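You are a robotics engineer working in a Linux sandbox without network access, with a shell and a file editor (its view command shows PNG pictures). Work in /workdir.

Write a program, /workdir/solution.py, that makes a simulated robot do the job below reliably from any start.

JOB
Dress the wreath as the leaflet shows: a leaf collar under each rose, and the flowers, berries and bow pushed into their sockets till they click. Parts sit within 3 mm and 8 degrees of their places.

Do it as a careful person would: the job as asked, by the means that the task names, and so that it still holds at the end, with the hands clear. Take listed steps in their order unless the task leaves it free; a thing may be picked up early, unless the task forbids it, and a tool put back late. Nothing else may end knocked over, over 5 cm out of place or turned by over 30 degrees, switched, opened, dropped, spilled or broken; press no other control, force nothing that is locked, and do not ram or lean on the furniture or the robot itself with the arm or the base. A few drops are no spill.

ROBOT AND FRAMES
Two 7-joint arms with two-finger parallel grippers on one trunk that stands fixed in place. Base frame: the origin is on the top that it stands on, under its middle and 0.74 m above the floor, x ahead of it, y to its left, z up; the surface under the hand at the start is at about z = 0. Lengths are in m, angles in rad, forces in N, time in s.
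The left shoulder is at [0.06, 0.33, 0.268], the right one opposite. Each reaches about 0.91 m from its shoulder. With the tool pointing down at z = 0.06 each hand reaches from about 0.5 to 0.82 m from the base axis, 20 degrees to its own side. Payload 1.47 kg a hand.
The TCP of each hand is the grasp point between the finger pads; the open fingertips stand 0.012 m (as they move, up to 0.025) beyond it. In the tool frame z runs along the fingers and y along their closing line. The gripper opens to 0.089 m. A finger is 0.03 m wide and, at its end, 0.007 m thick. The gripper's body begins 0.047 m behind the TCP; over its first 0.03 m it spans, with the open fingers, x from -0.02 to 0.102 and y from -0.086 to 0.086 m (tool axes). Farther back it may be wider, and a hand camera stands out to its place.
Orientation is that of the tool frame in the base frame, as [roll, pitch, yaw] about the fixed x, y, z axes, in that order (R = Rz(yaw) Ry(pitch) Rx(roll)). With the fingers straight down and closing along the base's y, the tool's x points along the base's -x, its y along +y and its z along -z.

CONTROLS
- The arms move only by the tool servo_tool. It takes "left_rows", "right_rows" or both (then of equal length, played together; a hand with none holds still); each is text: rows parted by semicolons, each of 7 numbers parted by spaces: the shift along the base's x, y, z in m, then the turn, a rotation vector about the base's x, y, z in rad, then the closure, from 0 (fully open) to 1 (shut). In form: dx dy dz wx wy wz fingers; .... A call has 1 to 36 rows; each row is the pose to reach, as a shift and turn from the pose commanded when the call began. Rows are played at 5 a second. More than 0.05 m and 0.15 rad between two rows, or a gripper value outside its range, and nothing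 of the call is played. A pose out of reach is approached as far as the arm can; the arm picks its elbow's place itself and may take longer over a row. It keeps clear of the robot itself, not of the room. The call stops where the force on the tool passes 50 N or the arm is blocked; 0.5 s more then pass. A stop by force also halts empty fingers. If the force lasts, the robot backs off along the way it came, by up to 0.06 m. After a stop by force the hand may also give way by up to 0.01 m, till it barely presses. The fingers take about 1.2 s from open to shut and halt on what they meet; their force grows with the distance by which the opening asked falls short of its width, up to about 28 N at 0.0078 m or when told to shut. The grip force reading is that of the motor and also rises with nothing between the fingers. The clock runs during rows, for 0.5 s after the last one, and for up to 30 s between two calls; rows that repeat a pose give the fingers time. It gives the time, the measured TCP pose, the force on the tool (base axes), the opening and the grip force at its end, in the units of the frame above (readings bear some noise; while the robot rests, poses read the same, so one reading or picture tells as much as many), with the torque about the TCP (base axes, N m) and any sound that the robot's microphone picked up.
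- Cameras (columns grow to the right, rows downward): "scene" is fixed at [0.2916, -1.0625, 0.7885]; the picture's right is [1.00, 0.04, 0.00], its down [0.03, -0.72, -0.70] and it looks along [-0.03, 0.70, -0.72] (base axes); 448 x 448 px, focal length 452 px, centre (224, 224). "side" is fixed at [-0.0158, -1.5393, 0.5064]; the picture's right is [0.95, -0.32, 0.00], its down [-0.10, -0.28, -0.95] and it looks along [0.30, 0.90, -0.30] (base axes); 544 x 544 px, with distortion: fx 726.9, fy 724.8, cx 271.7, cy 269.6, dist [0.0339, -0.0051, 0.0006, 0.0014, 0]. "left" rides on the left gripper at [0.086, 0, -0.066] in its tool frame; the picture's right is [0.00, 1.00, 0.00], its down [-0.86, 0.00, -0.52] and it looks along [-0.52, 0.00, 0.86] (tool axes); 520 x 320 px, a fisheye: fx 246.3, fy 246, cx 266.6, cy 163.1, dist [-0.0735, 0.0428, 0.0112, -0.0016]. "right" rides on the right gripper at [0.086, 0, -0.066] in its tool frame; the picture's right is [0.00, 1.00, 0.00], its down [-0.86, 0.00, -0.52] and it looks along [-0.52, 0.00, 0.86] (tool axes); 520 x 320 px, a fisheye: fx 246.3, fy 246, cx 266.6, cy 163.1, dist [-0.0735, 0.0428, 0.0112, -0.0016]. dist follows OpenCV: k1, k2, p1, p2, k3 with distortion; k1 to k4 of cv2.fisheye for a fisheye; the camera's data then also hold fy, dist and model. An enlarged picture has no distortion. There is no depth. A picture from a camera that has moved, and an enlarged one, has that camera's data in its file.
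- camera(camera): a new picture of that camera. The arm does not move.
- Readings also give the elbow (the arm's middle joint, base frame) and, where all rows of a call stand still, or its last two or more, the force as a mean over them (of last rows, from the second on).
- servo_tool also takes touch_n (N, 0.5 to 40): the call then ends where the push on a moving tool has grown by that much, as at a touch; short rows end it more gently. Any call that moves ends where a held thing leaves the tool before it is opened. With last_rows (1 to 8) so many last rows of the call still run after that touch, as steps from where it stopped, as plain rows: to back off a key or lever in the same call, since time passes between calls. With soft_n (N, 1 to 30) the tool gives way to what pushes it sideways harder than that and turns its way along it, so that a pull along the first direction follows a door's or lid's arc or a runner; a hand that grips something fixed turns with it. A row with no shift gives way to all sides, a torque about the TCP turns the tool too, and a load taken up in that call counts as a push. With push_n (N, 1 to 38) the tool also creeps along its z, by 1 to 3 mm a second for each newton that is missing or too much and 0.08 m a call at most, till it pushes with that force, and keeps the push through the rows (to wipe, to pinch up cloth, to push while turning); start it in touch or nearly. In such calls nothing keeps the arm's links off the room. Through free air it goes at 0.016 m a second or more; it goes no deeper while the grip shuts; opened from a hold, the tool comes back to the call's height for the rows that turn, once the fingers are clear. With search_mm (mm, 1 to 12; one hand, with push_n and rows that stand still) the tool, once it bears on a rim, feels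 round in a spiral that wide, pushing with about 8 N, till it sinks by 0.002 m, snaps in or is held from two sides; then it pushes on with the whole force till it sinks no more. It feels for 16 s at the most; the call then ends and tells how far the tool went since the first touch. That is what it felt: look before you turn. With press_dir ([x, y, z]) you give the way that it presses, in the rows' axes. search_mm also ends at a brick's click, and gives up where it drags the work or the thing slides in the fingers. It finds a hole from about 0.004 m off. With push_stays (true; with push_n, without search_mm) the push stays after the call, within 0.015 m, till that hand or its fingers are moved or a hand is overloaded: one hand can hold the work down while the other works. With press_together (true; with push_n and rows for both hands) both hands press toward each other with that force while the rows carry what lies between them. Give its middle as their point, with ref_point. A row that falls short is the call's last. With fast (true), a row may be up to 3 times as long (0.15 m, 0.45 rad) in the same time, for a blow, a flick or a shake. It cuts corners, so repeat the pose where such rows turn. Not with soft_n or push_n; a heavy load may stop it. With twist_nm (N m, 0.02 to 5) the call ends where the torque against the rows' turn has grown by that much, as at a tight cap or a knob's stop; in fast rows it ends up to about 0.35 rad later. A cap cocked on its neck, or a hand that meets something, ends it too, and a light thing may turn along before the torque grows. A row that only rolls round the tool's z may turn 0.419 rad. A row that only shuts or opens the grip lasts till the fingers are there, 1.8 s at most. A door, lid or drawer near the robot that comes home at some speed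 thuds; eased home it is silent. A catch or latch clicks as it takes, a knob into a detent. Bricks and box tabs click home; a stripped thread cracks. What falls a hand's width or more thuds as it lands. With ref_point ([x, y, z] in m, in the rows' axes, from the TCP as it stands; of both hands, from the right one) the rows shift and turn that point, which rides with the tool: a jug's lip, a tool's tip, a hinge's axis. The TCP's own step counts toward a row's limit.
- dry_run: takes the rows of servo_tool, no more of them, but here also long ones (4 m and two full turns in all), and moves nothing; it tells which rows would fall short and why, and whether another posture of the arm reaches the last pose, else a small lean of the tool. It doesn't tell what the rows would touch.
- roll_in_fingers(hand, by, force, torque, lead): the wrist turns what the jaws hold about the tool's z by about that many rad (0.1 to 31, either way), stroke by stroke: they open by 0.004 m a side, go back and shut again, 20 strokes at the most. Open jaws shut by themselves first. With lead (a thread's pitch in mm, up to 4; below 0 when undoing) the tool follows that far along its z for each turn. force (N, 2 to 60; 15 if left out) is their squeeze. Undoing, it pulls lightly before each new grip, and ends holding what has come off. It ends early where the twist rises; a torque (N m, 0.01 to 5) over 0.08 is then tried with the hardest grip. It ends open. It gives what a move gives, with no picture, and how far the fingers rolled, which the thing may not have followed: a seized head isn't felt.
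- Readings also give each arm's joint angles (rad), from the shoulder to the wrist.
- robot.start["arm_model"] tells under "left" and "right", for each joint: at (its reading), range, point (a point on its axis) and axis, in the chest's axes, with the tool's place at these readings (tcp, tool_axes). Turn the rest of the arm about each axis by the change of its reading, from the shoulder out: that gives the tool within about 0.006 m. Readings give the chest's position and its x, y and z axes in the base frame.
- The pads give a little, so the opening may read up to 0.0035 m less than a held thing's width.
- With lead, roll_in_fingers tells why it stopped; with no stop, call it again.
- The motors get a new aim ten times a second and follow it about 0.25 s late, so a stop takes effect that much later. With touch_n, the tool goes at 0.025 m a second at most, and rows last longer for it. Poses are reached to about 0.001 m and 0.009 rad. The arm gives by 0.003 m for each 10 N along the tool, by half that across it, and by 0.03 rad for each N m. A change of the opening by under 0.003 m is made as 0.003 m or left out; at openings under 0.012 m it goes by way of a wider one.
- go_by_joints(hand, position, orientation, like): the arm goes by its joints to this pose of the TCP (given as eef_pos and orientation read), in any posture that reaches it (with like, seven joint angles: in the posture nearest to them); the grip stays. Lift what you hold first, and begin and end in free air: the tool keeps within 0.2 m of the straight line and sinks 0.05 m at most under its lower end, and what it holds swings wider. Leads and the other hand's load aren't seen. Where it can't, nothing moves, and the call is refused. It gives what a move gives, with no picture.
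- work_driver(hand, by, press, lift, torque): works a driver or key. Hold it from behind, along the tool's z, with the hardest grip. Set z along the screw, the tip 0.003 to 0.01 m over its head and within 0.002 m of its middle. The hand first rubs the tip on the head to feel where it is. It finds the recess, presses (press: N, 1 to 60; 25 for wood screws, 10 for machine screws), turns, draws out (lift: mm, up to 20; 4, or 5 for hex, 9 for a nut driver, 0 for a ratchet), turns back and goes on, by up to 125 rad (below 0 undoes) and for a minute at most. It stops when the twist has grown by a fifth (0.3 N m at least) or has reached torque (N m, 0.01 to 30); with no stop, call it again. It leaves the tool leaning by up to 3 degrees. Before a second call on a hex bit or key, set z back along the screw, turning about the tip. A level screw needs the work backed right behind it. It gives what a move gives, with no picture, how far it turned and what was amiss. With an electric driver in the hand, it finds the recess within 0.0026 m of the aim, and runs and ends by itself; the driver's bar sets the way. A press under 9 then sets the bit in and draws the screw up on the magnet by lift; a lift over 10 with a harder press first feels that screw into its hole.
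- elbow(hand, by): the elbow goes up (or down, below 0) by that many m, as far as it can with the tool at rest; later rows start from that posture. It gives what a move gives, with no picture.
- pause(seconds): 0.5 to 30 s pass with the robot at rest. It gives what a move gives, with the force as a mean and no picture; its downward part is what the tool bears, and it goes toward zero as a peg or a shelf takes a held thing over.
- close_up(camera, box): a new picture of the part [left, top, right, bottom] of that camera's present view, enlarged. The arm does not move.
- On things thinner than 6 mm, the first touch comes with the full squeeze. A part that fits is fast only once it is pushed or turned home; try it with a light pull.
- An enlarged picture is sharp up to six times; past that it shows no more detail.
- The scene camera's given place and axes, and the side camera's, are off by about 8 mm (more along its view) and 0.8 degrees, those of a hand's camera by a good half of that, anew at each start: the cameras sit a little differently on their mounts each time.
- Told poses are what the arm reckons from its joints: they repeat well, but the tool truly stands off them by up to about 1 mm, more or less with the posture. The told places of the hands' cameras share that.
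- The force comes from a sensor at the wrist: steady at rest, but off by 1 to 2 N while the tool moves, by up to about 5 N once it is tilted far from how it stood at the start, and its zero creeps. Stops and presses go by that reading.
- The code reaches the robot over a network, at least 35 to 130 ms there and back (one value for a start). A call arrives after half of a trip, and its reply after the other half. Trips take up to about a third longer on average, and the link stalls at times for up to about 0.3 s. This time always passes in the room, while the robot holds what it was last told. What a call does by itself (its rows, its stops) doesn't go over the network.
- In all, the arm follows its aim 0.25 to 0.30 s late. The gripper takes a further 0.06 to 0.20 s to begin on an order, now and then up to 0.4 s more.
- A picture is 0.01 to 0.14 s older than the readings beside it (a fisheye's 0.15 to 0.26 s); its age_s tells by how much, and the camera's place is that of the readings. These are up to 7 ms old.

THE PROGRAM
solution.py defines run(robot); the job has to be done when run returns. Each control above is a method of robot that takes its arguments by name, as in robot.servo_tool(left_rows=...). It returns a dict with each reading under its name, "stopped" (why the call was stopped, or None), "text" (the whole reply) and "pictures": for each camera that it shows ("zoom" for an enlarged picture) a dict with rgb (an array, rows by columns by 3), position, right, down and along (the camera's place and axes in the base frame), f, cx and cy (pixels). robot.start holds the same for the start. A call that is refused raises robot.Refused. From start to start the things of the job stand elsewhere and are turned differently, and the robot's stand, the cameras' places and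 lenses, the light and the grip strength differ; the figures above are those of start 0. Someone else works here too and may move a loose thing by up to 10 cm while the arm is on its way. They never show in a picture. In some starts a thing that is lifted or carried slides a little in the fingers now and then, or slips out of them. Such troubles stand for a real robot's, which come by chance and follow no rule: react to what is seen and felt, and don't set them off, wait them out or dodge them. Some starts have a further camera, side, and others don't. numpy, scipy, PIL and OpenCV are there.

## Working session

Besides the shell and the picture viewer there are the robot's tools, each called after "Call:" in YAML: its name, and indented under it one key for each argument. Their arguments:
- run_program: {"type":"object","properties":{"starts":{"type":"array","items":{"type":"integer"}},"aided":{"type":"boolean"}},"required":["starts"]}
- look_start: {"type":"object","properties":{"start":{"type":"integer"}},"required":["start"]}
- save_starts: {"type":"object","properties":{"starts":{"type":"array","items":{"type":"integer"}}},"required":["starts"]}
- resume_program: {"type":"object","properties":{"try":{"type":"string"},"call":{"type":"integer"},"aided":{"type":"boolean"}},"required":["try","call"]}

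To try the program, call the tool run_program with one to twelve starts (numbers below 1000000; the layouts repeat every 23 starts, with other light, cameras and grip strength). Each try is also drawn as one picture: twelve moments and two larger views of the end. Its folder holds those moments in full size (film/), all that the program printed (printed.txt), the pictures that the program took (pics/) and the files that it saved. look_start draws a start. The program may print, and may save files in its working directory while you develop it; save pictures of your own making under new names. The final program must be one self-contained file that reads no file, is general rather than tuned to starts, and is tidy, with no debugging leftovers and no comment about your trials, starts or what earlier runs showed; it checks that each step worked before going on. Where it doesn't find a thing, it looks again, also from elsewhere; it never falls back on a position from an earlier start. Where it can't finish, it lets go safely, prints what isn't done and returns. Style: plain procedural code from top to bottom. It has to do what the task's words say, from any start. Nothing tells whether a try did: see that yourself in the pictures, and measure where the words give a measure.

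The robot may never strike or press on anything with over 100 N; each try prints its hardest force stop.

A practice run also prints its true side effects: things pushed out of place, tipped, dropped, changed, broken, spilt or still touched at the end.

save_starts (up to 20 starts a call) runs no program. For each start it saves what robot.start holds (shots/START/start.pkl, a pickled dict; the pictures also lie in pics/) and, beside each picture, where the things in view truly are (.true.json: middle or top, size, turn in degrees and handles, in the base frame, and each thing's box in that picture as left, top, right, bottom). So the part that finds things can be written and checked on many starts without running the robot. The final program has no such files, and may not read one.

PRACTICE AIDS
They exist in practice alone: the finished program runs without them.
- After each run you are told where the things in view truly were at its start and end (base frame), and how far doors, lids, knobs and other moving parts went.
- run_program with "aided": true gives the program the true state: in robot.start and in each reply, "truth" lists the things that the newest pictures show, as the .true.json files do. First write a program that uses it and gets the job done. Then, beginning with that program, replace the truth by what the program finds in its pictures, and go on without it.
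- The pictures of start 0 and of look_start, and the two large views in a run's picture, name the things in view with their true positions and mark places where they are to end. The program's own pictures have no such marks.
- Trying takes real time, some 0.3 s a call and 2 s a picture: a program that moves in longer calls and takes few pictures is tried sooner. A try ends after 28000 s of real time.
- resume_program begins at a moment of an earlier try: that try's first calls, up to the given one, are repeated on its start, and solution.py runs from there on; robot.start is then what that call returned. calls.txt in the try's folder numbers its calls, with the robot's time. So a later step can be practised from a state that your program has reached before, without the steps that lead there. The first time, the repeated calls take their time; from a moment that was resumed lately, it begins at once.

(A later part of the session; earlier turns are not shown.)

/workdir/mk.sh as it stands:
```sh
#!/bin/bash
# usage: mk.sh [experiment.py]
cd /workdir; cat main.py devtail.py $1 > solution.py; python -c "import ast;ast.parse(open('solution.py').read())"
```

```bash
cd /workdir && sed -n 420,860p main.py
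```

```text
        step = jacobian.T @ np.linalg.solve(jacobian @ jacobian.T + 1e-4 * np.eye(6), error)
        joints += step * min(1, 0.5 / abs(step).max())
    return None


def balls(hand, joints):
    """The middles of balls that cover the arm: 2 for its shoulder, 15 for its links, then its hand."""
    tcp, tool, spindles, pivots = chain(hand, joints)
    forearm = spindles[4] * ((pivots[4] - pivots[3]) @ spindles[4])
    return np.array([pivots[i] + side * spindles[i] for i in (1, 3, 5) for side in (0.045, -0.045)]
                    + [pivots[1] + t * (pivots[2] - pivots[1]) for t in (0.3, 0.55, 0.8)]
                    + [pivots[4] - t * forearm for t in (0.2, 0.4, 0.6, 0.8, 1)]
                    + [tcp - back * tool[:, 2] for back in (0.33, 0.27, 0.21, 0.15, 0.09)]
                    + [tcp + tool @ p for p in ((0, 0.035, -0.03), (0, -0.035, -0.03), (0.06, 0, -0.08))]
                    + [tcp + 0.02 * tool[:, 2]])


def from_walls(points):
    corner, axes = world["corner"]
    return ((corner - points) @ axes)[..., :2].min()


def arm_is_clear(hand, joints, others):
    """Whether the arm keeps off the table, the walls, the leaflet and the balls of the other arm."""
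    middles = balls(hand, joints)
    links = middles[2:17]
    return (from_walls(links) > BALL and links[:, 2].min() > BALL + 0.07
            and cdist(links, world["leaflet points"]).min() > BALL + 0.01
            and cdist(middles[2:], others).min() > 2 * BALL + 0.015)


def parking(hand):
    if hand == "right":
        return shoulder(hand) + [0.12, -0.36, 0.05], facing(-0.6)
    return shoulder(hand) + [0.48, -0.09, 0.27], facing(-0.2, 0.3)


def is_in_reach(hand, point, axes):
    """Whether the arm can take the pose, at least with the other arm parked."""
    joints = posture(hand, point, axes)
    return joints is not None and arm_is_clear(hand, joints, world["parked"][OTHER[hand]])


def fingertip(opening):
    """How far the fingertips stand beyond the TCP."""
    return 0.012 + 0.055 * (np.sqrt(1 - (0.6448 - (OPEN - opening) / 0.11) ** 2) - 0.7644)


def hand_boxes(opening, tip):
    """The half of the hand on the tool's +y side, as lowest and highest corners: finger, links, body, camera."""
    y = opening / 2
    return np.array([[(-0.015, y, tip - 0.012), (0.015, y + 0.007, tip)],
                     [(-0.015, y, tip - 0.045), (0.015, y + 0.015, tip - 0.012)],
                     [(-0.018, y, tip - 0.06), (0.018, y + 0.028, tip - 0.045)],
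                     [(-0.018, 0, -0.11), (0.018, min(y + 0.05, 0.086), tip - 0.06)],
                     [(-0.035, 0, -0.17), (0.035, 0.055, -0.047)],
                     [(-0.058, 0, -0.26), (0.045, 0.045, -0.078)],
                     [(0.03, 0, -0.13), (0.108, 0.02, -0.047)]])


def box_corners(boxes, point, axes):
    picks = [(i, j, k, side) for i in (0, 1) for j in (0, 1) for k in (0, 1) for side in (1, -1)]
    local = np.stack([boxes[:, [i, j, k], [0, 1, 2]] * [1, side, 1] for i, j, k, side in picks], 1)
    return local @ axes.T + point


def room(boxes, point, axes, cloud):
    """The hand's least distance from the table, the walls and a cloud of points."""
    ends = box_corners(boxes, point, axes)
    least = min((ends[..., 2].min(1) - floor(ends).max(1)).min(), from_walls(ends))
    local = (cloud - point) @ axes
    local[:, 1] = abs(local[:, 1])
    gaps = np.maximum(boxes[:, None, 0] - local, local - boxes[:, None, 1])
    return min(least, (np.linalg.norm(np.maximum(gaps, 0), axis=2) + np.minimum(gaps.max(2), 0)).min(initial=1))


def filled(part):
    """Points all over a part, about 5 mm apart."""
    kind, points = part["kind"], []
    for _, piece in SHAPES[kind]:
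        points += [(t * piece[:, None] + (1 - t) * piece).reshape(-1, 3) for t in (0, 0.25, 0.5)]
    points = np.vstack(points)
    points = points[np.unique(np.rint(points / 0.005), axis=0, return_index=True)[1]]
    return (points - MIDDLE[kind] * UP) @ part["axes"].T + part["point"]


def obstacles(point, parts):
    """Points on all that stands near the point."""
    ring = [r * heading(a) + SEAT * UP for r in np.linspace(0.08, 0.156, 9) for a in circle(90)]
    sockets = [lathe((6, 0), (6, -7)) + socket for socket in SOCKETS]
    holders = [lathe((4, 25), (8.5, 25), (8.5, 17)) + np.r_[holder, 0] for holder in HOLDERS]
    others = [filled(part) for part in parts + world["done"] if apart(part["point"], point) < 0.18]
    cloud = np.vstack([kit(np.vstack(ring + sockets + holders)), *others])
    return np.vstack([cloud[apart(cloud, point) < 0.15], world["tall"]])


def put_leaflet(x, y, yaw, spare):
    """Notes where the leaflet's easel and the walls stand, and keeps the arms that much farther from the easel."""
    foot = kit([x, y, 0])
    axes = world["axes"] @ turn(UP * (yaw - np.pi / 2)) @ turn([np.pi / 3, 0, 0])
    sheet = plane(foot + 0.15 * axes[:, 1] + spare * axes[:, 2], (0.215 + 3 * spare, 0.155), 0.014, axes)
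    sides = [sheet[:, [0, -1]].reshape(-1, 3) * [1, 1, t] for t in np.arange(0, 1, 0.1)]
    column = lathe((68, 8), *((62, height) for height in range(20, 270, 15)))
    world["leaflet"], world["leaflet points"] = (foot, axes), np.vstack([sheet.reshape(-1, 3), *sides])
    world["tall"] = np.vstack([world["leaflet points"]] + [column + shoulder(hand) * [1, 1, 0] for hand in OTHER])
    world["corner"] = kit(CORNER), world["axes"]


# ---------------------------------------------------------------- moving

def is_at(hand, point, axes, tolerance):
    tcp, tool = pose(hand)
    return np.linalg.norm(tcp - point) < tolerance and np.linalg.norm(turn_between(tool, axes)) < 3 * tolerance + 0.008


def aim(hand):
    """The pose last commanded. The tool lands a little off it by chance, so moves are reckoned from it."""
    return world["aim"][hand] if is_at(hand, *world["aim"][hand], 0.002) else pose(hand)


def rows_text(hand, poses):
    tcp, tool = aim(hand)
    rows = [(*(point - tcp), *turn_between(tool, axes), 1 - world["opening"][hand] / OPEN) for point, axes in poses]
    return ";".join(" ".join("%.5f" % v for v in row) for row in rows)


def follow(hand, point, axes, step=0.025, rest=0, **how):
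    """Moves the tool a short way in a straight line. Returns the robot's reply."""
    tcp, tool = aim(hand)
    spin = turn_between(tool, axes)
    n = min(int(max(np.linalg.norm(point - tcp) / step, np.linalg.norm(spin) / 0.1)) + 1, 36 - rest)
    path = [(tcp + (point - tcp) * t, turn(spin * t) @ tool) for t in np.arange(1, n + 1) / n]
    reply = call("servo_tool", **{hand + "_rows": rows_text(hand, path + path[-1:] * rest)}, **how)
    way = unit(point - tcp + 1e-9)
    world["aim"][hand] = tcp + way * ((pose(hand)[0] - tcp) @ way) if reply["stopped"] else point, axes
    return reply


def shift(hand, by, **how):
    tcp, tool = aim(hand)
    return follow(hand, tcp + by, tool, **how)


def grip(hand, opening):
    world["opening"][hand] = opening
    shift(hand, np.zeros(3), rest=1)
    return width_of(hand)


def open_wide(hand):
    """Takes the empty fingers out of their camera's view."""
    if world["opening"][hand] != OPEN:
        world["opening"][hand] = OPEN
        follow(hand, *raised(hand, *aim(hand)), rest=2)


def joints_of(hand):
    return np.array(world["now"][hand + "_joint angles"])


def outline(hand):
    """Boxes round the hand and what it holds."""
    boxes, held = hand_boxes(max(width_of(hand), world["opening"][hand]), 0.025), world["held"][hand]
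    if held is None:
        return boxes
    low, high = corners(held).min(0), corners(held).max(0)
    return np.vstack([boxes, [[(low[0], 0, low[2]), (high[0], max(high[1], -low[1]), high[2])]]])


def raised(hand, point, axes, lift=0.0):
    """The pose straight above in which the hand passes over all the parts, and that much higher."""
    lowest = box_corners(outline(hand), point, axes)[..., 2].min()
    return point + UP * (max(0, CRUISE + 0.005 - lowest) + lift), axes


def route(hand, point, axes, others):
    """Postures that lead from above the tool to above the pose, clear of everything. None if there are none."""
    boxes, ends = outline(hand), (pose(hand), (point, axes))

    def is_clear(joints):
        tcp, tool, _, _ = chain(hand, joints)
        return (box_corners(boxes, tcp, tool)[..., 2].min() > CRUISE - 0.01 and arm_is_clear(hand, joints, others)
                and room(boxes, tcp, tool, world["tall"]) > 0.008)

    def over(end, lift):
        p, r = raised(hand, *end, lift)
        return posture(hand, p + 0.5 * lift * unit((shoulder(hand) - p) * [1, 1, 0]) * (apart(p, shoulder(hand)) > 0.45), r)

    start, goal = joints_of(hand), over(ends[1], 0)
    if goal is None or not is_clear(goal):
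        return None
    hub = posture(hand, shoulder(hand) * [1, 0.6, 0] + [0.36, 0, 0.25], facing(0))
    for lift in (0.05, 0.11, 0.2):
        first, last = over(ends[0], lift), over(ends[1], lift)
        for stops in ([], [last], [first], [first, last], [hub], [first, hub, last]):
            way = [start] + stops + [goal]
            if all(stop is not None for stop in stops) and all(
                    is_clear(joints) for a, b in zip(way, way[1:])
                    for joints in np.linspace(a, b, int(np.max(abs(b - a) / STRIDES) * 8) + 2)[1:]):
                return way
    return None


def travel(hand, point, axes, then=()):
    """Takes the tool to the pose, if that and the poses to follow are in reach. The other arm makes way."""
    other, load = OTHER[hand], world["held"][hand]
    if not is_at(hand, *raised(hand, *aim(hand)), 0.006):
        follow(hand, *raised(hand, *aim(hand)))
    if load and not holds(hand):
        return False
    way = route(hand, point, axes, balls(other, joints_of(other)))
    if way is None and route(hand, point, axes, world["parked"][other]) and not is_at(other, *parking(other), 0.02):
        if go(other, route(other, *parking(other), balls(hand, joints_of(hand))), *parking(other)):
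            way = route(hand, point, axes, balls(other, joints_of(other)))
    if not go(hand, way, *raised(hand, point, axes)) or (load and not holds(hand)):
        return False
    poses = [(point, axes)] * (not is_at(hand, point, axes, 0.002)) + list(then)
    if poses and "every row is in reach" not in call("dry_run", **{hand + "_rows": rows_text(hand, poses)})["text"]:
        return False
    if not is_at(hand, point, axes, 0.002):
        follow(hand, point, axes, step=0.015, rest=1)
    return is_at(hand, point, axes, 0.004) and world["held"][hand] is load


def go(hand, way, point, axes):
    """Goes by the joints through the postures, in short strides, and ends at the pose."""
    if way is None:
        return False
    stops = [joints for a, b in zip(way, way[1:]) for joints in np.linspace(a, b, int(np.max(abs(b - a) / STRIDES)) + 2)[1:]]
    for joints in stops:
        tcp, tool = (point, axes) if joints is stops[-1] else chain(hand, joints)[:2]
        try:
            reply = call("go_by_joints", hand=hand, position=(tcp + world["offset"][hand]).tolist(),
                         orientation=Rotation.from_matrix(tool).as_euler("xyz").tolist(), like=joints.tolist())
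        except world["robot"].Refused as e:
            print("   refused", hand, tcp.round(3), joints.round(2), e)
            return False
        world["aim"][hand] = tcp, tool
        if reply["stopped"]:
            return False
    return True


def choices(hand, options, boxes, cloud, least):
    """Of options (cost, point, axes), those that are clear and in reach, the best first; tight room costs more."""
    tool = pose(hand)[1]
    queue = [(cost + 0.01 * (3 - np.sum(tool * axes)), i, False) for i, (cost, _, axes) in enumerate(options)]
    heapq.heapify(queue)
    while queue:
        cost, i, is_clear = heapq.heappop(queue)
        _, point, axes = options[i]
        if not is_clear:
            space = room(boxes, point, axes, cloud)
            if space >= least:
                heapq.heappush(queue, (cost + 100 * max(0, 0.008 - space), i, True))
        elif is_in_reach(hand, point, axes):
            yield point, axes


# ---------------------------------------------------------------- finding the wreath, the leaflet and the parts

def find_wreath(cams):
    """The rough place of the green ring."""
    grid = plane(np.array([0.4, -0.1, SEAT]), 0.65, 0.005)
    green = 0
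    for cam in cams:
        a, b, light = cv2.split(patch(cam, grid))
        green = np.maximum(green, np.float32((a > 0.12) & (b < 0.1) & (light < -0.2) & (light > -2)))
    r = np.linalg.norm(plane(np.zeros(3), 0.16, 0.005), axis=2)
    ring, hole = np.float32((r > 0.10) & (r < 0.15)), np.float32(r < 0.08)
    _, _, _, (i, j) = cv2.minMaxLoc(cv2.filter2D(green, -1, ring / ring.sum() - hole / hole.sum()))
    return grid[j, i] * [1, 1, 0]


def socket_map(cam, centre, half, res):
    """How much each place at the sockets' height looks like a socket's light rim and dark hole."""
    r = np.linalg.norm(plane(np.zeros(3), 0.008, res), axis=2)
    rim = blur(np.float32((r > 0.003) & (r < 0.0058)) - 0.5 * np.float32(r < 0.0028), 0.0006 / res)
    grid, edge = plane(centre, half + 0.008, res), len(r) // 2
    tint = patch(cam, grid)
    score = cv2.matchTemplate(np.exp(tint[..., 2] + tint[..., 0] / 3), rim, cv2.TM_CCOEFF_NORMED)
    return score, grid[edge:-edge, edge:-edge], tint[edge:-edge, edge:-edge]


def place_sockets(cams, rough):
    """The wreath's place and turn, from the pattern of its sockets and the teal patch."""
    scores, grids, tint = zip(*(socket_map(cam, rough + SOCKET_TOP * UP, 0.19, MM) for cam in cams))
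    score = blur(sum(np.maximum(score, 0) ** 4 for score in scores), 1.5)
    teal = blur(np.max([colours(t, MM)["bow"] for t in tint], 0), 8)
    n, best = len(score) // 2, (-1, None, None)
    for yaw in circle(240):
        spots = np.rint(SOCKETS @ turn(UP * yaw).T / MM).astype(int) + n
        windows = [np.s_[j - 50:j + 51, i - 50:i + 51] for i, j, _ in spots]
        _, top, _, (i, j) = cv2.minMaxLoc(sum(score[w] for w in windows) * (1 + teal[windows[0]]))
        if top > best[0]:
            best = top, grids[0][n - 50 + j, n - 50 + i] * [1, 1, 0], yaw
    return np.r_[best[1], best[2]]


def find_socket(cam, point, half):
    """Where the picture shows a socket near the point, at the point's height. None if it shows none."""
    res = 0.0004
    score, grid, _ = socket_map(cam, point, half, res)
    _, top, _, (i, j) = cv2.minMaxLoc(score)
    if top < 0.6 or not (0 < i < len(score) - 1 and 0 < j < len(score) - 1):
        return None
    fraction = [(a - c) / (2 * (a - 2 * b + c) - 1e-9) for a, b, c in (score[j, i - 1:i + 2], score[j - 1:j + 2, i])]
    return grid[j, i] + res * np.r_[fraction, 0]


def solve_mount(cams, rough):
    """The camera's offset on its mount and the wreath's place and turn that explain the sockets in all pictures."""
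    def sockets(x):
        return SOCKETS @ turn(UP * x[9]).T + x[6:9]

    def errors(x):
        shown = [project(remounted(cam, x), sockets(x)) for cam in cams]
        return np.r_[np.ravel([shown[n][k] - uv for n, k, uv in seen]), 75 * x[:3], 40 * x[3:6], 300 * x[8]]

    x = np.r_[np.zeros(6), place_sockets(cams, rough)]
    for half in (0.016, 0.005, 0.006, 0.003):
        mounted = [remounted(cam, x) for cam in cams]
        if half == 0.006:
            x[6:] = place_sockets(mounted, x[6:9])
        seen = [(n, k, find_socket(cam, point, half)) for n, cam in enumerate(mounted) for k, point in enumerate(sockets(x))]
        seen = [(n, k, project(mounted[n], point)) for n, k, point in seen if point is not None]
        if len(seen) < 8 * len(cams):
            return None
        x = least_squares(errors, x, loss="soft_l1", f_scale=0.5).x
    print("   calibrated", len(cams), len(seen), errors(x)[:-7].std().round(2), (x[6:] * 1000).round(1))
    return x if np.median(abs(errors(x))) < 0.5 else None


def calibrate(hand):
    """Looks at the wreath with the hand turned several ways. Returns what solve_mount finds, or None."""
    middle = world["origin"] + SOCKET_TOP * UP
    outward, cams = bearing(middle - shoulder(hand)), []
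    for spin, lean, height in ((2.1, 0, 0.2), (0, 0, 0.2), (-2.1, 0, 0.2), (0, 0.44, 0.18)):
        if travel(hand, middle + height * UP, facing(outward + spin, lean)):
            cams.append(snap(hand, middle, 0.18))
    return solve_mount(cams, world["origin"]) if len(cams) >= 3 else None


def find_leaflet():
    """Finds the leaflet by its six printed rings, which are dark round a light middle."""
    cams = []
    for side in (1, -1):
        if travel("right", kit([0, 0.2 * side, 0.27]), world["axes"] @ facing(np.pi - 0.5 * side, -0.44)):
            cams.append(snap("right"))
    return fit_leaflet(cams)


def fit_leaflet(cams):
    rings = np.array([(u + r * 1.1 * np.cos(a), v + r * 0.95 * np.sin(a), 0) for r in (0.039, 0.022)
                      for u in (-0.135, 0, 0.135) for v in (0.068, 0.192) for a in circle(12)])
    places = plane(np.array([0.23, 0, 0]), (0.05, 0.12), 0.004).reshape(-1, 3)
    best = (0.15 * len(cams), None)
    for yaw in np.arange(-0.21, 0.22, 0.03):
        points = kit(places[:, None] + rings @ (turn(UP * (yaw - np.pi / 2)) @ turn([np.pi / 3, 0, 0])).T)
        light = [np.clip(patch(cam, points)[..., 2], -1.5, 0).reshape(len(places), 2, -1).mean(2) for cam in cams]
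        contrast = sum((pair[:, 1] - pair[:, 0] for pair in light), np.zeros(len(places)))
        if contrast.max() > best[0]:
            best = contrast.max(), (*places[contrast.argmax(), :2], yaw)
    print("   leaflet", round(best[0], 2), np.round(best[1], 3))
    return best[1]


def set_up():
    """Finds the wreath and the leaflet, and brings both arms' cameras and poses into one frame."""
    cams, solved = [camera(picture) for picture in world["now"]["pictures"].values()], {}
    for _ in range(4):
        world["origin"] = find_wreath(cams)
        put_leaflet(0.21, 0, 0, 0.025)
        for hand in ("left", "right"):
            x = solved[hand] if hand in solved else calibrate(hand)
            if x is not None:
                solved[hand], world["origin"], world["axes"] = x, x[6:9], turn(UP * x[9])
                put_leaflet(0.21, 0, 0, 0.025)
        if len(solved) == 2:
            for hand, x in solved.items():
                world["mount"][hand], world["offset"][hand] = x[:6], x[6:9] - world["origin"]
            leaflet = find_leaflet()
            if leaflet:
                put_leaflet(*leaflet, 0.004)
            return True
        cams = [camera(call("camera", camera=name)["pictures"][name]) for name in ("scene", "left", "right")]
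    return False


def views_of(hand, point, out, up, radius, first=0.0):
    """Pictures of the point from three sides, as far apart as the arm can get."""
    open_wide(hand)
    boxes, lens, options = hand_boxes(OPEN, 0.012), world["lens"][hand]["position"], []
    for angle in first + circle(12):
        for farther, spin in ((1, 0), (1, 0.6), (1, -0.6), (1.5, 0)):
            axes = facing(angle + spin)
            tcp = point + farther * out * heading(angle) + up * UP - axes @ lens
            if room(boxes, tcp, axes, world["tall"]) > 0.02 and is_in_reach(hand, tcp, axes):
                options.append((heading(angle), posture(hand, tcp, axes)[6], tcp, axes))
                break
    wrist, cams = joints_of(hand)[6], []
    while len(options) + len(cams) >= 3 and len(cams) < 3:
        taken = [unit((cam["position"] - point) * [1, 1, 0]) for cam in cams]
        trios = itertools.combinations(options, 3 - len(cams))
        trio = max(trios, key=lambda trio: spread(taken + [o[0] for o in trio]) - 0.01 * min(abs(o[1] - wrist) for o in trio))
        ends = (min(trio, key=lambda o: o[1]), max(trio, key=lambda o: o[1]))
        chosen = min(ends, key=lambda o: abs(o[1] - wrist))
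        options = [o for o in options if o is not chosen]
        if travel(hand, *chosen[2:]):
            cams.append(snap(hand, point, radius) if radius else snap(hand))
            wrist = chosen[1]
    return cams


def spread(directions):
    gaps = [np.linalg.norm(a - b) for a, b in itertools.combinations(directions, 2)]
    return min(gaps) + sum(gaps)


def survey(first):
    """Notes roughly where all the loose parts are. Each survey looks from other sides."""
    cams = []
    for y in (-0.34, 0.3):
        cams += views_of("right", kit([0, y, 0.02]), 0.15, 0.3, None, first)
    world["parts"] = spot(cams, world["origin"], (0.36, 0.64))
    print("   survey", len(cams), [(p["kind"], *p["point"][:2].round(2).tolist()) for p in world["parts"]])


def look(hand, point, first):
    """Fits all the loose parts near the point. False if the hand cannot get a good look."""
    cams = views_of(hand, np.r_[point[:2], 0.03], 0.14, 0.19, 0.13, first)
    if len(cams) < 2:
        return False
    fitted = [fit(part["kind"], cams, part["point"]) for part in spot(cams, point, 0.12)]
    found = []
    for part in sorted(fitted, key=lambda part: -part["score"]):
        is_new = all(np.linalg.norm(part["point"] - other["point"]) > 0.025 for other in found)
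        if is_new and part["score"] > 0.35 and 0 < part["point"][2] < 0.11 and is_loose(part):
            found.append(part)
    world["parts"] = found + [old for old in world["parts"] if apart(old["point"], point) > 0.07
                              and all(apart(old["point"], new["point"]) > 0.025 for new in found)]
```

```bash
cd /workdir && sed -n 860,1265p main.py
```

```text
                              and all(apart(old["point"], new["point"]) > 0.025 for new in found)]
    print("   look", hand, [describe(p) for p in fitted])
    return True


def describe(p):
    return "%s %s %.0fdeg %.2f" % (p["kind"], (p["point"] * 1000).round(1), np.degrees(np.arccos(np.clip(p["axes"][2, 2], -1, 1))), p.get("score", 0))


# ---------------------------------------------------------------- picking up and putting down

# How far the tool may lean with its camera above it and with its camera under it, and at a socket.
MOST_LEAN, LEAST_LEAN, SOCKET_LEAN = 1.1, -0.63, 0.9


def boxes_for(width):
    return hand_boxes(width + 0.012, fingertip(width))


def backed_off(point, axes):
    return point + axes[:, 2] * 0.055 / axes[2, 2]


def gripped(part, tcp, tool):
    """The part in the tool's frame once the fingers have centred it."""
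    return {"kind": part["kind"], "point": (part["point"] - tcp) @ tool * [1, 0, 1], "axes": tool.T @ part["axes"]}


def tool_for(held, point, axes):
    """The tool's pose that puts the held part at a pose."""
    tool = axes @ held["axes"].T
    return point - tool @ held["point"], tool


def insertions(hand, held, socket, least):
    """The tool's poses, clear and in reach, at which the held part is home in the socket."""
    kind, seat = held["kind"], seated(held["kind"], socket)
    if lean_of(held["axes"].T) > SOCKET_LEAN:
        return iter(())
    options = [(0, *tool_for(held, seat["point"], seat["axes"] @ turn(UP * spin)))
               for spin in circle(1 if kind == "bow" else 36)]
    return choices(hand, options, boxes_for(WIDTH[kind]), obstacles(seat["point"], world["parts"]), least)


def will_fit(hand, held, socket):
    """Whether the hand can serve the socket with this grip, with room and reach to spare."""
    spare = 0.015 * unit((kit(SOCKETS[socket]) - shoulder(hand)) * [1, 1, 0])
    return any(is_in_reach(hand, point + spare, tool) and is_in_reach(hand, point - spare, tool)
               for point, tool in insertions(hand, held, socket, 0.003))


def grasps(hand, part, socket):
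    """Ways to grip a part across its axis. Those that serve the socket cost least, then those that right it most."""
    kind, axes, options, serves = part["kind"], part["axes"], [], {}
    if kind != "bow":
        axes = swing(UP, axes[:, 2]) @ turn(UP * (bearing(axes[:, 2]) + np.pi / 2))
    for spin in circle(2 if kind == "bow" else 24):
        for askew in (0, 0.2, -0.2) if kind == "collar" else np.arange(-18, 18) * np.pi / 18:
            tool, key = axes @ facing(spin + np.pi / 2, askew), (askew, spin * (kind == "bow"))
            if lean_of(tool) > MOST_LEAN:
                continue
            depths = np.array(DEPTHS[kind]) - 0.015 * abs(askew) * (kind == "collar")
            points = [part["point"] - (fingertip(WIDTH[kind]) - depth) * tool[:, 2] for depth in depths]
            if key not in serves:
                serves[key] = will_fit(hand, gripped(part, points[0], tool), socket)
            cost = abs(askew) if serves[key] else 2 + 2 * max(0.1 * abs(askew), askew - MOST_LEAN, LEAST_LEAN - askew)
            cost += 0.5 * lean_of(tool) + 0.5 * max(0, lean_of(tool) - 0.5) + 0.7 * abs(tool[2, 1])
            for rank, point in enumerate(points):
                for side in (0,) if kind == "bow" else (0, 0.006, -0.006):
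                    options.append((cost + 0.15 * rank + 30 * abs(side), point + side * tool[:, 0], tool))
    return options


def let_go(hand, width):
    """Opens just enough and draws the fingers back along themselves."""
    world["held"][hand] = None
    grip(hand, min(max(width, width_of(hand)) + 0.011, OPEN))
    tcp, tool = aim(hand)
    follow(hand, backed_off(tcp, tool), tool, step=0.015)


def is_still_there(hand, part):
    views = [view(snap(hand, part["point"], 0.07), part["kind"], part["point"], 0.5 * MM)]
    score, point, _ = climb(part["kind"], views, part["point"], part["axes"], 0.002, 0.0002, 2)
    print("   check", round(score, 2), ((point - part["point"]) * 1000).round(1))
    return score > 0.25 and apart(point, part["point"]) < 0.005


def pick(hand, part, socket, least):
    """Picks the part up for the socket. None if the hand has no way to it, else whether it worked."""
    width, others = WIDTH[part["kind"]], [other for other in world["parts"] if other is not part]
    ways = choices(hand, grasps(hand, part, socket), boxes_for(width), obstacles(part["point"], others), least)
    for point, axes in itertools.islice(ways, 25):
        if travel(hand, backed_off(point, axes), axes, [(point, axes)]):
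            break
    else:
        return None
    print("   grasp lean %.0f askew %.0f room %.1f" % (np.degrees(lean_of(axes)), np.degrees(lean_of(part["axes"].T @ axes)), 1000 * room(boxes_for(width), point, axes, obstacles(part["point"], others))))
    grip(hand, width + 0.012)
    if not is_still_there(hand, part):
        return False
    follow(hand, point, axes, step=0.005, touch_n=4)
    print("   reached", ((pose(hand)[0] - point) * 1000).round(1))
    if not is_at(hand, point, axes, 0.003) or not 0.6 < grip(hand, 0.0) / width < 1.2:
        print("   no grip", width_of(hand))
        let_go(hand, width)
        return False
    print("   width", width_of(hand), world["now"][hand + "_ft_force"])
    world["held"][hand], world["parts"] = gripped(part, *pose(hand)), others
    shift(hand, 0.03 * UP, step=0.01)
    return True


def lay_down(hand):
    """Puts the held part on a free place of the board, as nearly upright as the hand can lean."""
    held, boxes, options = world["held"][hand], boxes_for(width_of(hand)), []
    places = kit(plane(np.array([0, 0.29, BOARD_TOP]), (0.1, 0.06), 0.02).reshape(-1, 3))
    space = np.min([apart(places, part["point"]) for part in world["parts"]] + [np.full(len(places), 0.12)], 0)
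    place = places[np.argmax(space - 0.05 * apart(places, kit([0, 0.27, 0])))]
    for lean, sideways in itertools.product(np.arange(-1.1, 1.11, 0.1), (0, 0.15, -0.15, 0.4, -0.4, 0.7, -0.7)):
        tool = facing(0, lean) @ turn([sideways, 0, 0])
        part_low, hand_low = (corners(held) @ tool[2]).min(), box_corners(boxes, 0, tool)[..., 2].min()
        low = min(part_low, hand_low - 0.004)
        cost = np.arccos(np.clip(tool[2] @ held["axes"][:, 2], -1, 1)) + 40 * (part_low - low) + 0.1 * abs(sideways)
        if lean_of(tool) < MOST_LEAN + 0.01 and part_low - low < 0.025:
            for turned in (turn(UP * spin) @ tool for spin in circle(24)):
                options.append((cost, place - turned @ held["point"] * [1, 1, 0] - low * UP, turned))
    for point, tool in itertools.islice(choices(hand, options, boxes, obstacles(place, world["parts"]), 0.002), 100):
        if travel(hand, point + 0.03 * UP, tool, [(point, tool)]):
            follow(hand, point - 0.003 * UP, tool, step=0.003, touch_n=3)
            print("   laid down, lean %.0f, tilt %.0f, height %.1f" % (np.degrees(lean_of(tool)), np.degrees(np.arccos(np.clip(tool[2] @ held["axes"][:, 2], -1, 1))), 1000 * (pose(hand)[0] - point)[2]))
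            let_go(hand, WIDTH[held["kind"]])
            world["parts"].append({"kind": held["kind"], "point": place + 0.02 * UP, "axes": np.eye(3), "score": 1})
        if not holds(hand):
            break


# ---------------------------------------------------------------- fitting a part to the wreath

HOVER = SOCKET_TOP - SEAT + 0.005


def station():
    """A point over the free end of the board, and the pose from which the left camera sees it against bare wood."""
    options = []
    for point in kit([(x, y, 0.125) for x in (0.08, 0.04, 0.0) for y in (0.39, 0.35)]):
        outward = bearing(point - shoulder("right"))
        back, watcher = facing(outward, 0.62)[:, 0], facing(outward, -0.18)
        eye = point + 0.315 * back - watcher @ world["lens"]["left"]["position"]
        behind = point - back * (point[2] - 0.04) / back[2]
        if is_in_reach("left", eye, watcher):
            options.append((min([0.075] + [apart(behind, part["point"]) for part in world["parts"]]), point, eye, watcher))
    return max(options, key=lambda option: option[0])[1:]


def measure():
    """Measures how the part sits in the right hand: the left camera watches its stem while the hand rolls."""
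    held, cams, (middle, eye, watcher) = world["held"]["right"], [], station()
    open_wide("left")
    if not (is_at("left", eye, watcher, 0.005) or travel("left", eye, watcher)):
        return False
    rolls = np.array([-1.57, 1.57, 2.8] if held["axes"][0, 2] > 0.1 else [-1.57, 0, 1.57])
    for roll in rolls * (1 if joints_of("right")[6] < 0 else -1):
        tool = facing(bearing(middle - shoulder("right")), 0.42) @ turn(UP * roll)
        if not (holds("right") and travel("right", middle - tool @ held["point"], tool)):
            return False
        cams.append(seen_from(snap("left", middle + 0.01 * tool[:, 2], 0.056), *pose("right")))
    part = fit_stem(held, cams, width_of("right")) if holds("right") else None
    if part:
        world["held"]["right"] = part
    return part is not None


def finger_mask(v, width, sides):
    """Where a view in the tool's frame shows the ends of the fingers on these sides."""
    mask = np.zeros(v["tints"].shape[:2], np.float32)
    for side, (thick, short) in itertools.product(sides, ((0.007, 0), (0.013, 0.0105))):
        box = list(itertools.product((0.0155, -0.0155), side * (width / 2 + np.array([0, thick])),
                                     fingertip(width) - np.array([short, 0.05])))
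        cv2.fillConvexPoly(mask, cv2.convexHull(np.rint(project(v, box) * 16).astype(np.int32)), 1, shift=4)
    return mask


def stem_views(cams, kind, width):
    """Views of a held part. The arms reckon a little differently, so the views are set right by the fingers."""
    res, edge, views, agreement = 0.25 * MM, 32, [], 0
    for cam in cams:
        v = view(cam, kind, fingertip(width) * UP, res)
        a, b, light = cv2.split(v["tints"])
        black = ramp(-light - 1.3, 0.8) * ramp(0.3 - abs(a - 0.05), 0.1)
        mask = finger_mask(v, width, (1, -1))
        ends = abs(np.arange(len(mask)) - v["centre"][1])[:, None] < 0.022 / res
        template = ((blur(mask, 2) - blur(mask, 8)) * ends)[edge:-edge, edge:-edge]
        agreement += cv2.matchTemplate(black, template, cv2.TM_CCORR) * abs(unit(cam["position"])[1])
        views.append(v | {"dark": 2 * ramp(-light - 0.6, 0.8) * ramp(a + 0.1, 0.2) - 1})
    for v in views:
        v["centre"] = v["centre"] + cv2.minMaxLoc(agreement)[3] - edge
        front = finger_mask(v, width, [side for side in (1, -1) if side * v["position"][1] > -0.1])
        v["dark"] = blur(v["dark"] * (1 - cv2.dilate(front, np.ones((5, 5)))), 0.0006 / res)
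    return views


def stem_contrast(v, tips, ways):
    """For each guess at the stem, how much darker it is than what lies beside it and beyond its tip."""
    along, aside, weights = np.transpose(
        [(h, side * r, w) for h in range(2, 14, 2) for side in (1, -1) for r, w in ((1.5, 1), (3.5, -1))]
        + [(1, 0, 4), (-1, 0, -4)])
    across = np.cross(ways, tips - v["position"])
    across /= np.linalg.norm(across, axis=1)[:, None]
    points = tips[:, None] + MM * (along[:, None] * ways[:, None] + aside[:, None] * across[:, None])
    uv = project(v, points).astype(np.float32)
    return cv2.remap(v["dark"], uv[..., 0], uv[..., 1], cv2.INTER_LINEAR) @ weights / abs(weights).sum()


def fit_stem(held, cams, width):
    """The held part's pose in the hand, from its stem. None if the pictures do not show the stem plainly."""
    kind, views = held["kind"], stem_views(cams, held["kind"], width)

    def best_of(tips, tops):
        ways = (tops - tips) / np.linalg.norm(tops - tips, axis=1)[:, None]
        strain = (tips + MIDDLE[kind] * ways - held["point"]) / [0.03, 0.015, 0.05]
        i = np.argmax(sum(stem_contrast(v, tips, ways) for v in views) - (strain ** 2).sum(1))
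        return tips[i], ways[i]

    cube = np.array(list(itertools.product(np.arange(-0.018, 0.0181, 0.0015), repeat=3)))
    tip, way = best_of(held["point"] - MIDDLE[kind] * held["axes"][:, 2] + cube, held["point"])
    moves = np.array(list(itertools.product((0, 1, -1), repeat=6)))
    for step in np.repeat([0.001, 0.0005, 0.0002, 0.0001], 4):
        tip, way = best_of(tip + step * moves[:, :3], tip + 0.012 * way + step * moves[:, 3:])
    contrasts = [stem_contrast(v, tip[None], way[None])[0] for v in views]
    point, axes = tip + MIDDLE[kind] * way, swing(held["axes"][:, 2], way) @ held["axes"]
    if kind == "bow":
        axes = max((axes @ turn(UP * a) for a in np.arange(-0.3, 0.3, 0.01)), key=lambda r: match(kind, views, point, r))
    print("   measured", kind, "moved", ((point - held["point"]) * 1000).round(1), "turned", np.degrees(turn_between(held["axes"], axes)).round(),
          "contrast", np.round(contrasts, 2), "aside", (views[0]["centre"] - np.array(views[0]["dark"].shape) // 2) * 0.25)
    return {"kind": kind, "point": point, "axes": axes} if min(contrasts) > 0.2 and np.mean(contrasts) > 0.4 else None


def sight(hand, socket):
    """How far off its place the hand's own camera sees the socket, from straight above. None if it sees none."""
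    top, tools = kit(SOCKETS[socket]), [facing(angle) for angle in circle(8)]
    if not holds(hand):
        open_wide(hand)
    options = [(0, top + 0.115 * UP - 0.07 * tool[:, 0], tool) for tool in tools]
    for point, tool in itertools.islice(choices(hand, options, outline(hand), world["tall"], 0.01), 3):
        found = find_socket(snap(hand, top, 0.035), top, 0.012) if travel(hand, point, tool) else None
        print("   sight", socket, None if found is None else ((found - top) * 1000).round(1))
        if found is not None:
            return found - top
    return None


def insert(hand, home, tool):
    """Lowers the held part from above its socket to the pose home. True if it went on, or clicked in."""
    kind = world["held"][hand]["kind"]
    for aside in [np.zeros(3)] + [0.0015 * heading(n * np.pi / 3) for n in (0, 2, 4, 1, 3, 5)]:
        if aside.any():
            follow(hand, home + aside + HOVER * UP, tool)
        said = follow(hand, home + aside - 0.0005 * UP, tool, step=0.0015, touch_n=4)["text"]
        height = (pose(hand)[0] - home)[2]
        print("   probe", (aside[:2] * 1000).round(1), "height %.1f" % (1000 * height))
        if height < 0.009 or not holds(hand):
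            break
    for push in (10, 16, 24):
        if kind != "collar" and height < 0.009 and holds(hand) and "snap" not in said:
            said = follow(hand, home + aside - 0.009 * UP, tool, step=0.001, touch_n=push)["text"]
            print("   push", push, "height %.1f" % (1000 * (pose(hand)[0] - home)[2]), "snap" in said)
    if "snap" in said or (kind == "collar" and height < 0.009 and holds(hand)):
        return True
    shift(hand, 0.025 * UP, step=0.005)
    return False


def turn_back(hand, socket, offset):
    """The wreath lies loose between its pegs. By the part just clicked in, takes it back to where it lay."""
    arm = (kit(SOCKETS[socket]) - world["origin"]) * [1, 1, 0]
    back, (tcp, tool) = turn(np.cross(offset, arm) / (arm @ arm)), aim(hand)
    stem = kit(SOCKETS[socket]) + offset
    follow(hand, stem - offset + back @ (tcp - stem), back @ tool, step=0.001, touch_n=10)


def fit_to_wreath(hand, socket, offset):
    """Puts the held part in its socket, which was seen this far off its place. True if it is home."""
    kind, width = world["held"][hand]["kind"], width_of(hand)
    for attempt in range(1 if kind == "collar" else 3):
        if not (holds(hand) and any(insertions(hand, world["held"][hand], socket, 0))):
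            return False
        if kind != "collar" and not measure():
            return False
        offset = sight(hand, socket) if attempt or offset is None else offset
        if offset is None or not holds(hand):
            return False
        for point, tool in itertools.islice(insertions(hand, world["held"][hand], socket, 0.001), 12):
            home = point + offset
            if travel(hand, home + HOVER * UP, tool, [(home, tool), (backed_off(home, tool), tool)]) or not holds(hand):
                break
        else:
            return False
        print("   socket", socket, "lean %.0f" % np.degrees(lean_of(tool)))
        if holds(hand) and abs(width_of(hand) - width) < 0.005 and insert(hand, home, tool):
            if kind != "collar" and np.linalg.norm(offset) > 0.0015:
                turn_back(hand, socket, offset)
            let_go(hand, WIDTH[kind])
            return True
    return False


def open_jobs(kinds):
    """The parts of these kinds that are still to be fitted, each with its socket."""
    jobs = [(kind, socket) for kind in kinds for socket, shown in enumerate(LAYOUT)
            if shown == kind or (kind == "collar" and shown in ROSES)]
    return [job for job in jobs if all(job != (part["kind"], part["socket"]) for part in world["done"])]


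def fetch(hand, part, failures):
    """Tries to bring the part to its socket. None if the hand has no way to it, else whether it got hold of it."""
    kind = part["kind"]
    socket = (max if hand == "left" else min)(socket for _, socket in open_jobs([kind]))
    can_fit = hand == "right" or kind == "collar"
    offset = sight(hand, socket) if can_fit else None
    if not look(hand, part["point"], 0.25 * failures):
        return None
    near = [other for other in world["parts"] if other["kind"] == kind and apart(other["point"], part["point"]) < 0.04]
    if not near:
        return False
    part = min(near, key=lambda other: apart(other["point"], part["point"]))
    picked = pick(hand, part, socket, 0.0015 - 0.001 * failures)
    if holds(hand) and can_fit and fit_to_wreath(hand, socket, offset):
        world["done"].append(seated(kind, socket))
        print("%s in socket %d at %.0f s" % (kind, socket, world["now"]["clock"]))
    elif holds(hand):
        lay_down(hand)
    return picked


def find_fallen():
    """Looks for a part that has slipped out of the fingers: first where it fell, then everywhere."""
    (kind, point), world["fallen"] = world["fallen"], None
    known = [part["point"] for part in world["parts"] if part["kind"] == kind]
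    look("right", point, 0) or look("left", point, 0)
    if not any(part["kind"] == kind and all(apart(part["point"], old) > 0.03 for old in known) for part in world["parts"]):
        survey(0.35)


def do_step(step):
    """Fits all the parts of the kinds that make one step of the leaflet. True if none is left."""
    tried, surveys = [], 0

    def failures(part):
        return sum(apart(part["point"], point) < 0.03 for point in tried)

    def rank(part):
        is_on_wreath = apart(part["point"], world["origin"]) < 0.16
        return (part["score"] < 0.55, failures(part), not is_on_wreath, kinds.index(part["kind"]),
                apart(part["point"], kit([0, 0.15, 0])))

    for _ in range(20 + 4 * len(open_jobs(step))):
        kinds = [kind for kind, _ in open_jobs(step)]
        if not kinds or any(world["held"].values()):
            break
        if world["fallen"]:
            find_fallen()
        wanted = [part for part in world["parts"] if part["kind"] in kinds and failures(part) < 4]
        if not wanted:
            surveys += 1
            if surveys > 4:
                break
            survey(0.7 * surveys)
            continue
        part = min(wanted, key=rank)
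        print(describe(part), failures(part))
        far = part["kind"] == "collar" and in_kit(part["point"])[1] > 0.36
        for hand in ("left", "right") if far else ("right", "left"):
            picked = fetch(hand, part, failures(part))
            if picked is not None:
                break
        if not picked:
            tried.append(part["point"])
    return not open_jobs(step)


def begin(robot):
    start, hands = robot.start, ("left", "right")
    world.update(robot=robot, now=dict(start), arms=start["arm_model"], axes=np.eye(3), parts=[], done=[],
                 offset=dict.fromkeys(hands, np.zeros(3)), mount=dict.fromkeys(hands, np.zeros(6)),
                 opening=dict.fromkeys(hands, OPEN), held=dict.fromkeys(hands), fallen=None)
    world["aim"] = {hand: pose(hand) for hand in hands}
    world["lens"] = {hand: seen_from(camera(start["pictures"][hand]), *pose(hand)) for hand in hands}
    world["parked"] = {hand: balls(hand, posture(hand, *parking(hand))) for hand in hands}


def dress():
    for step in STEPS:
        if not do_step(step):
            break


def run(robot):
    begin(robot)
    if set_up():
        survey(0.0)
        dress()
    for hand in OTHER:
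        travel(hand, *parking(hand))
    left_over = ["%s at socket %d" % job for step in STEPS for job in open_jobs(step)]
    print("Not done: " + ", ".join(left_over) if left_over else "The wreath is dressed.")
```

```bash
cd /workdir && ./mk.sh
```

```text
(no output)
```

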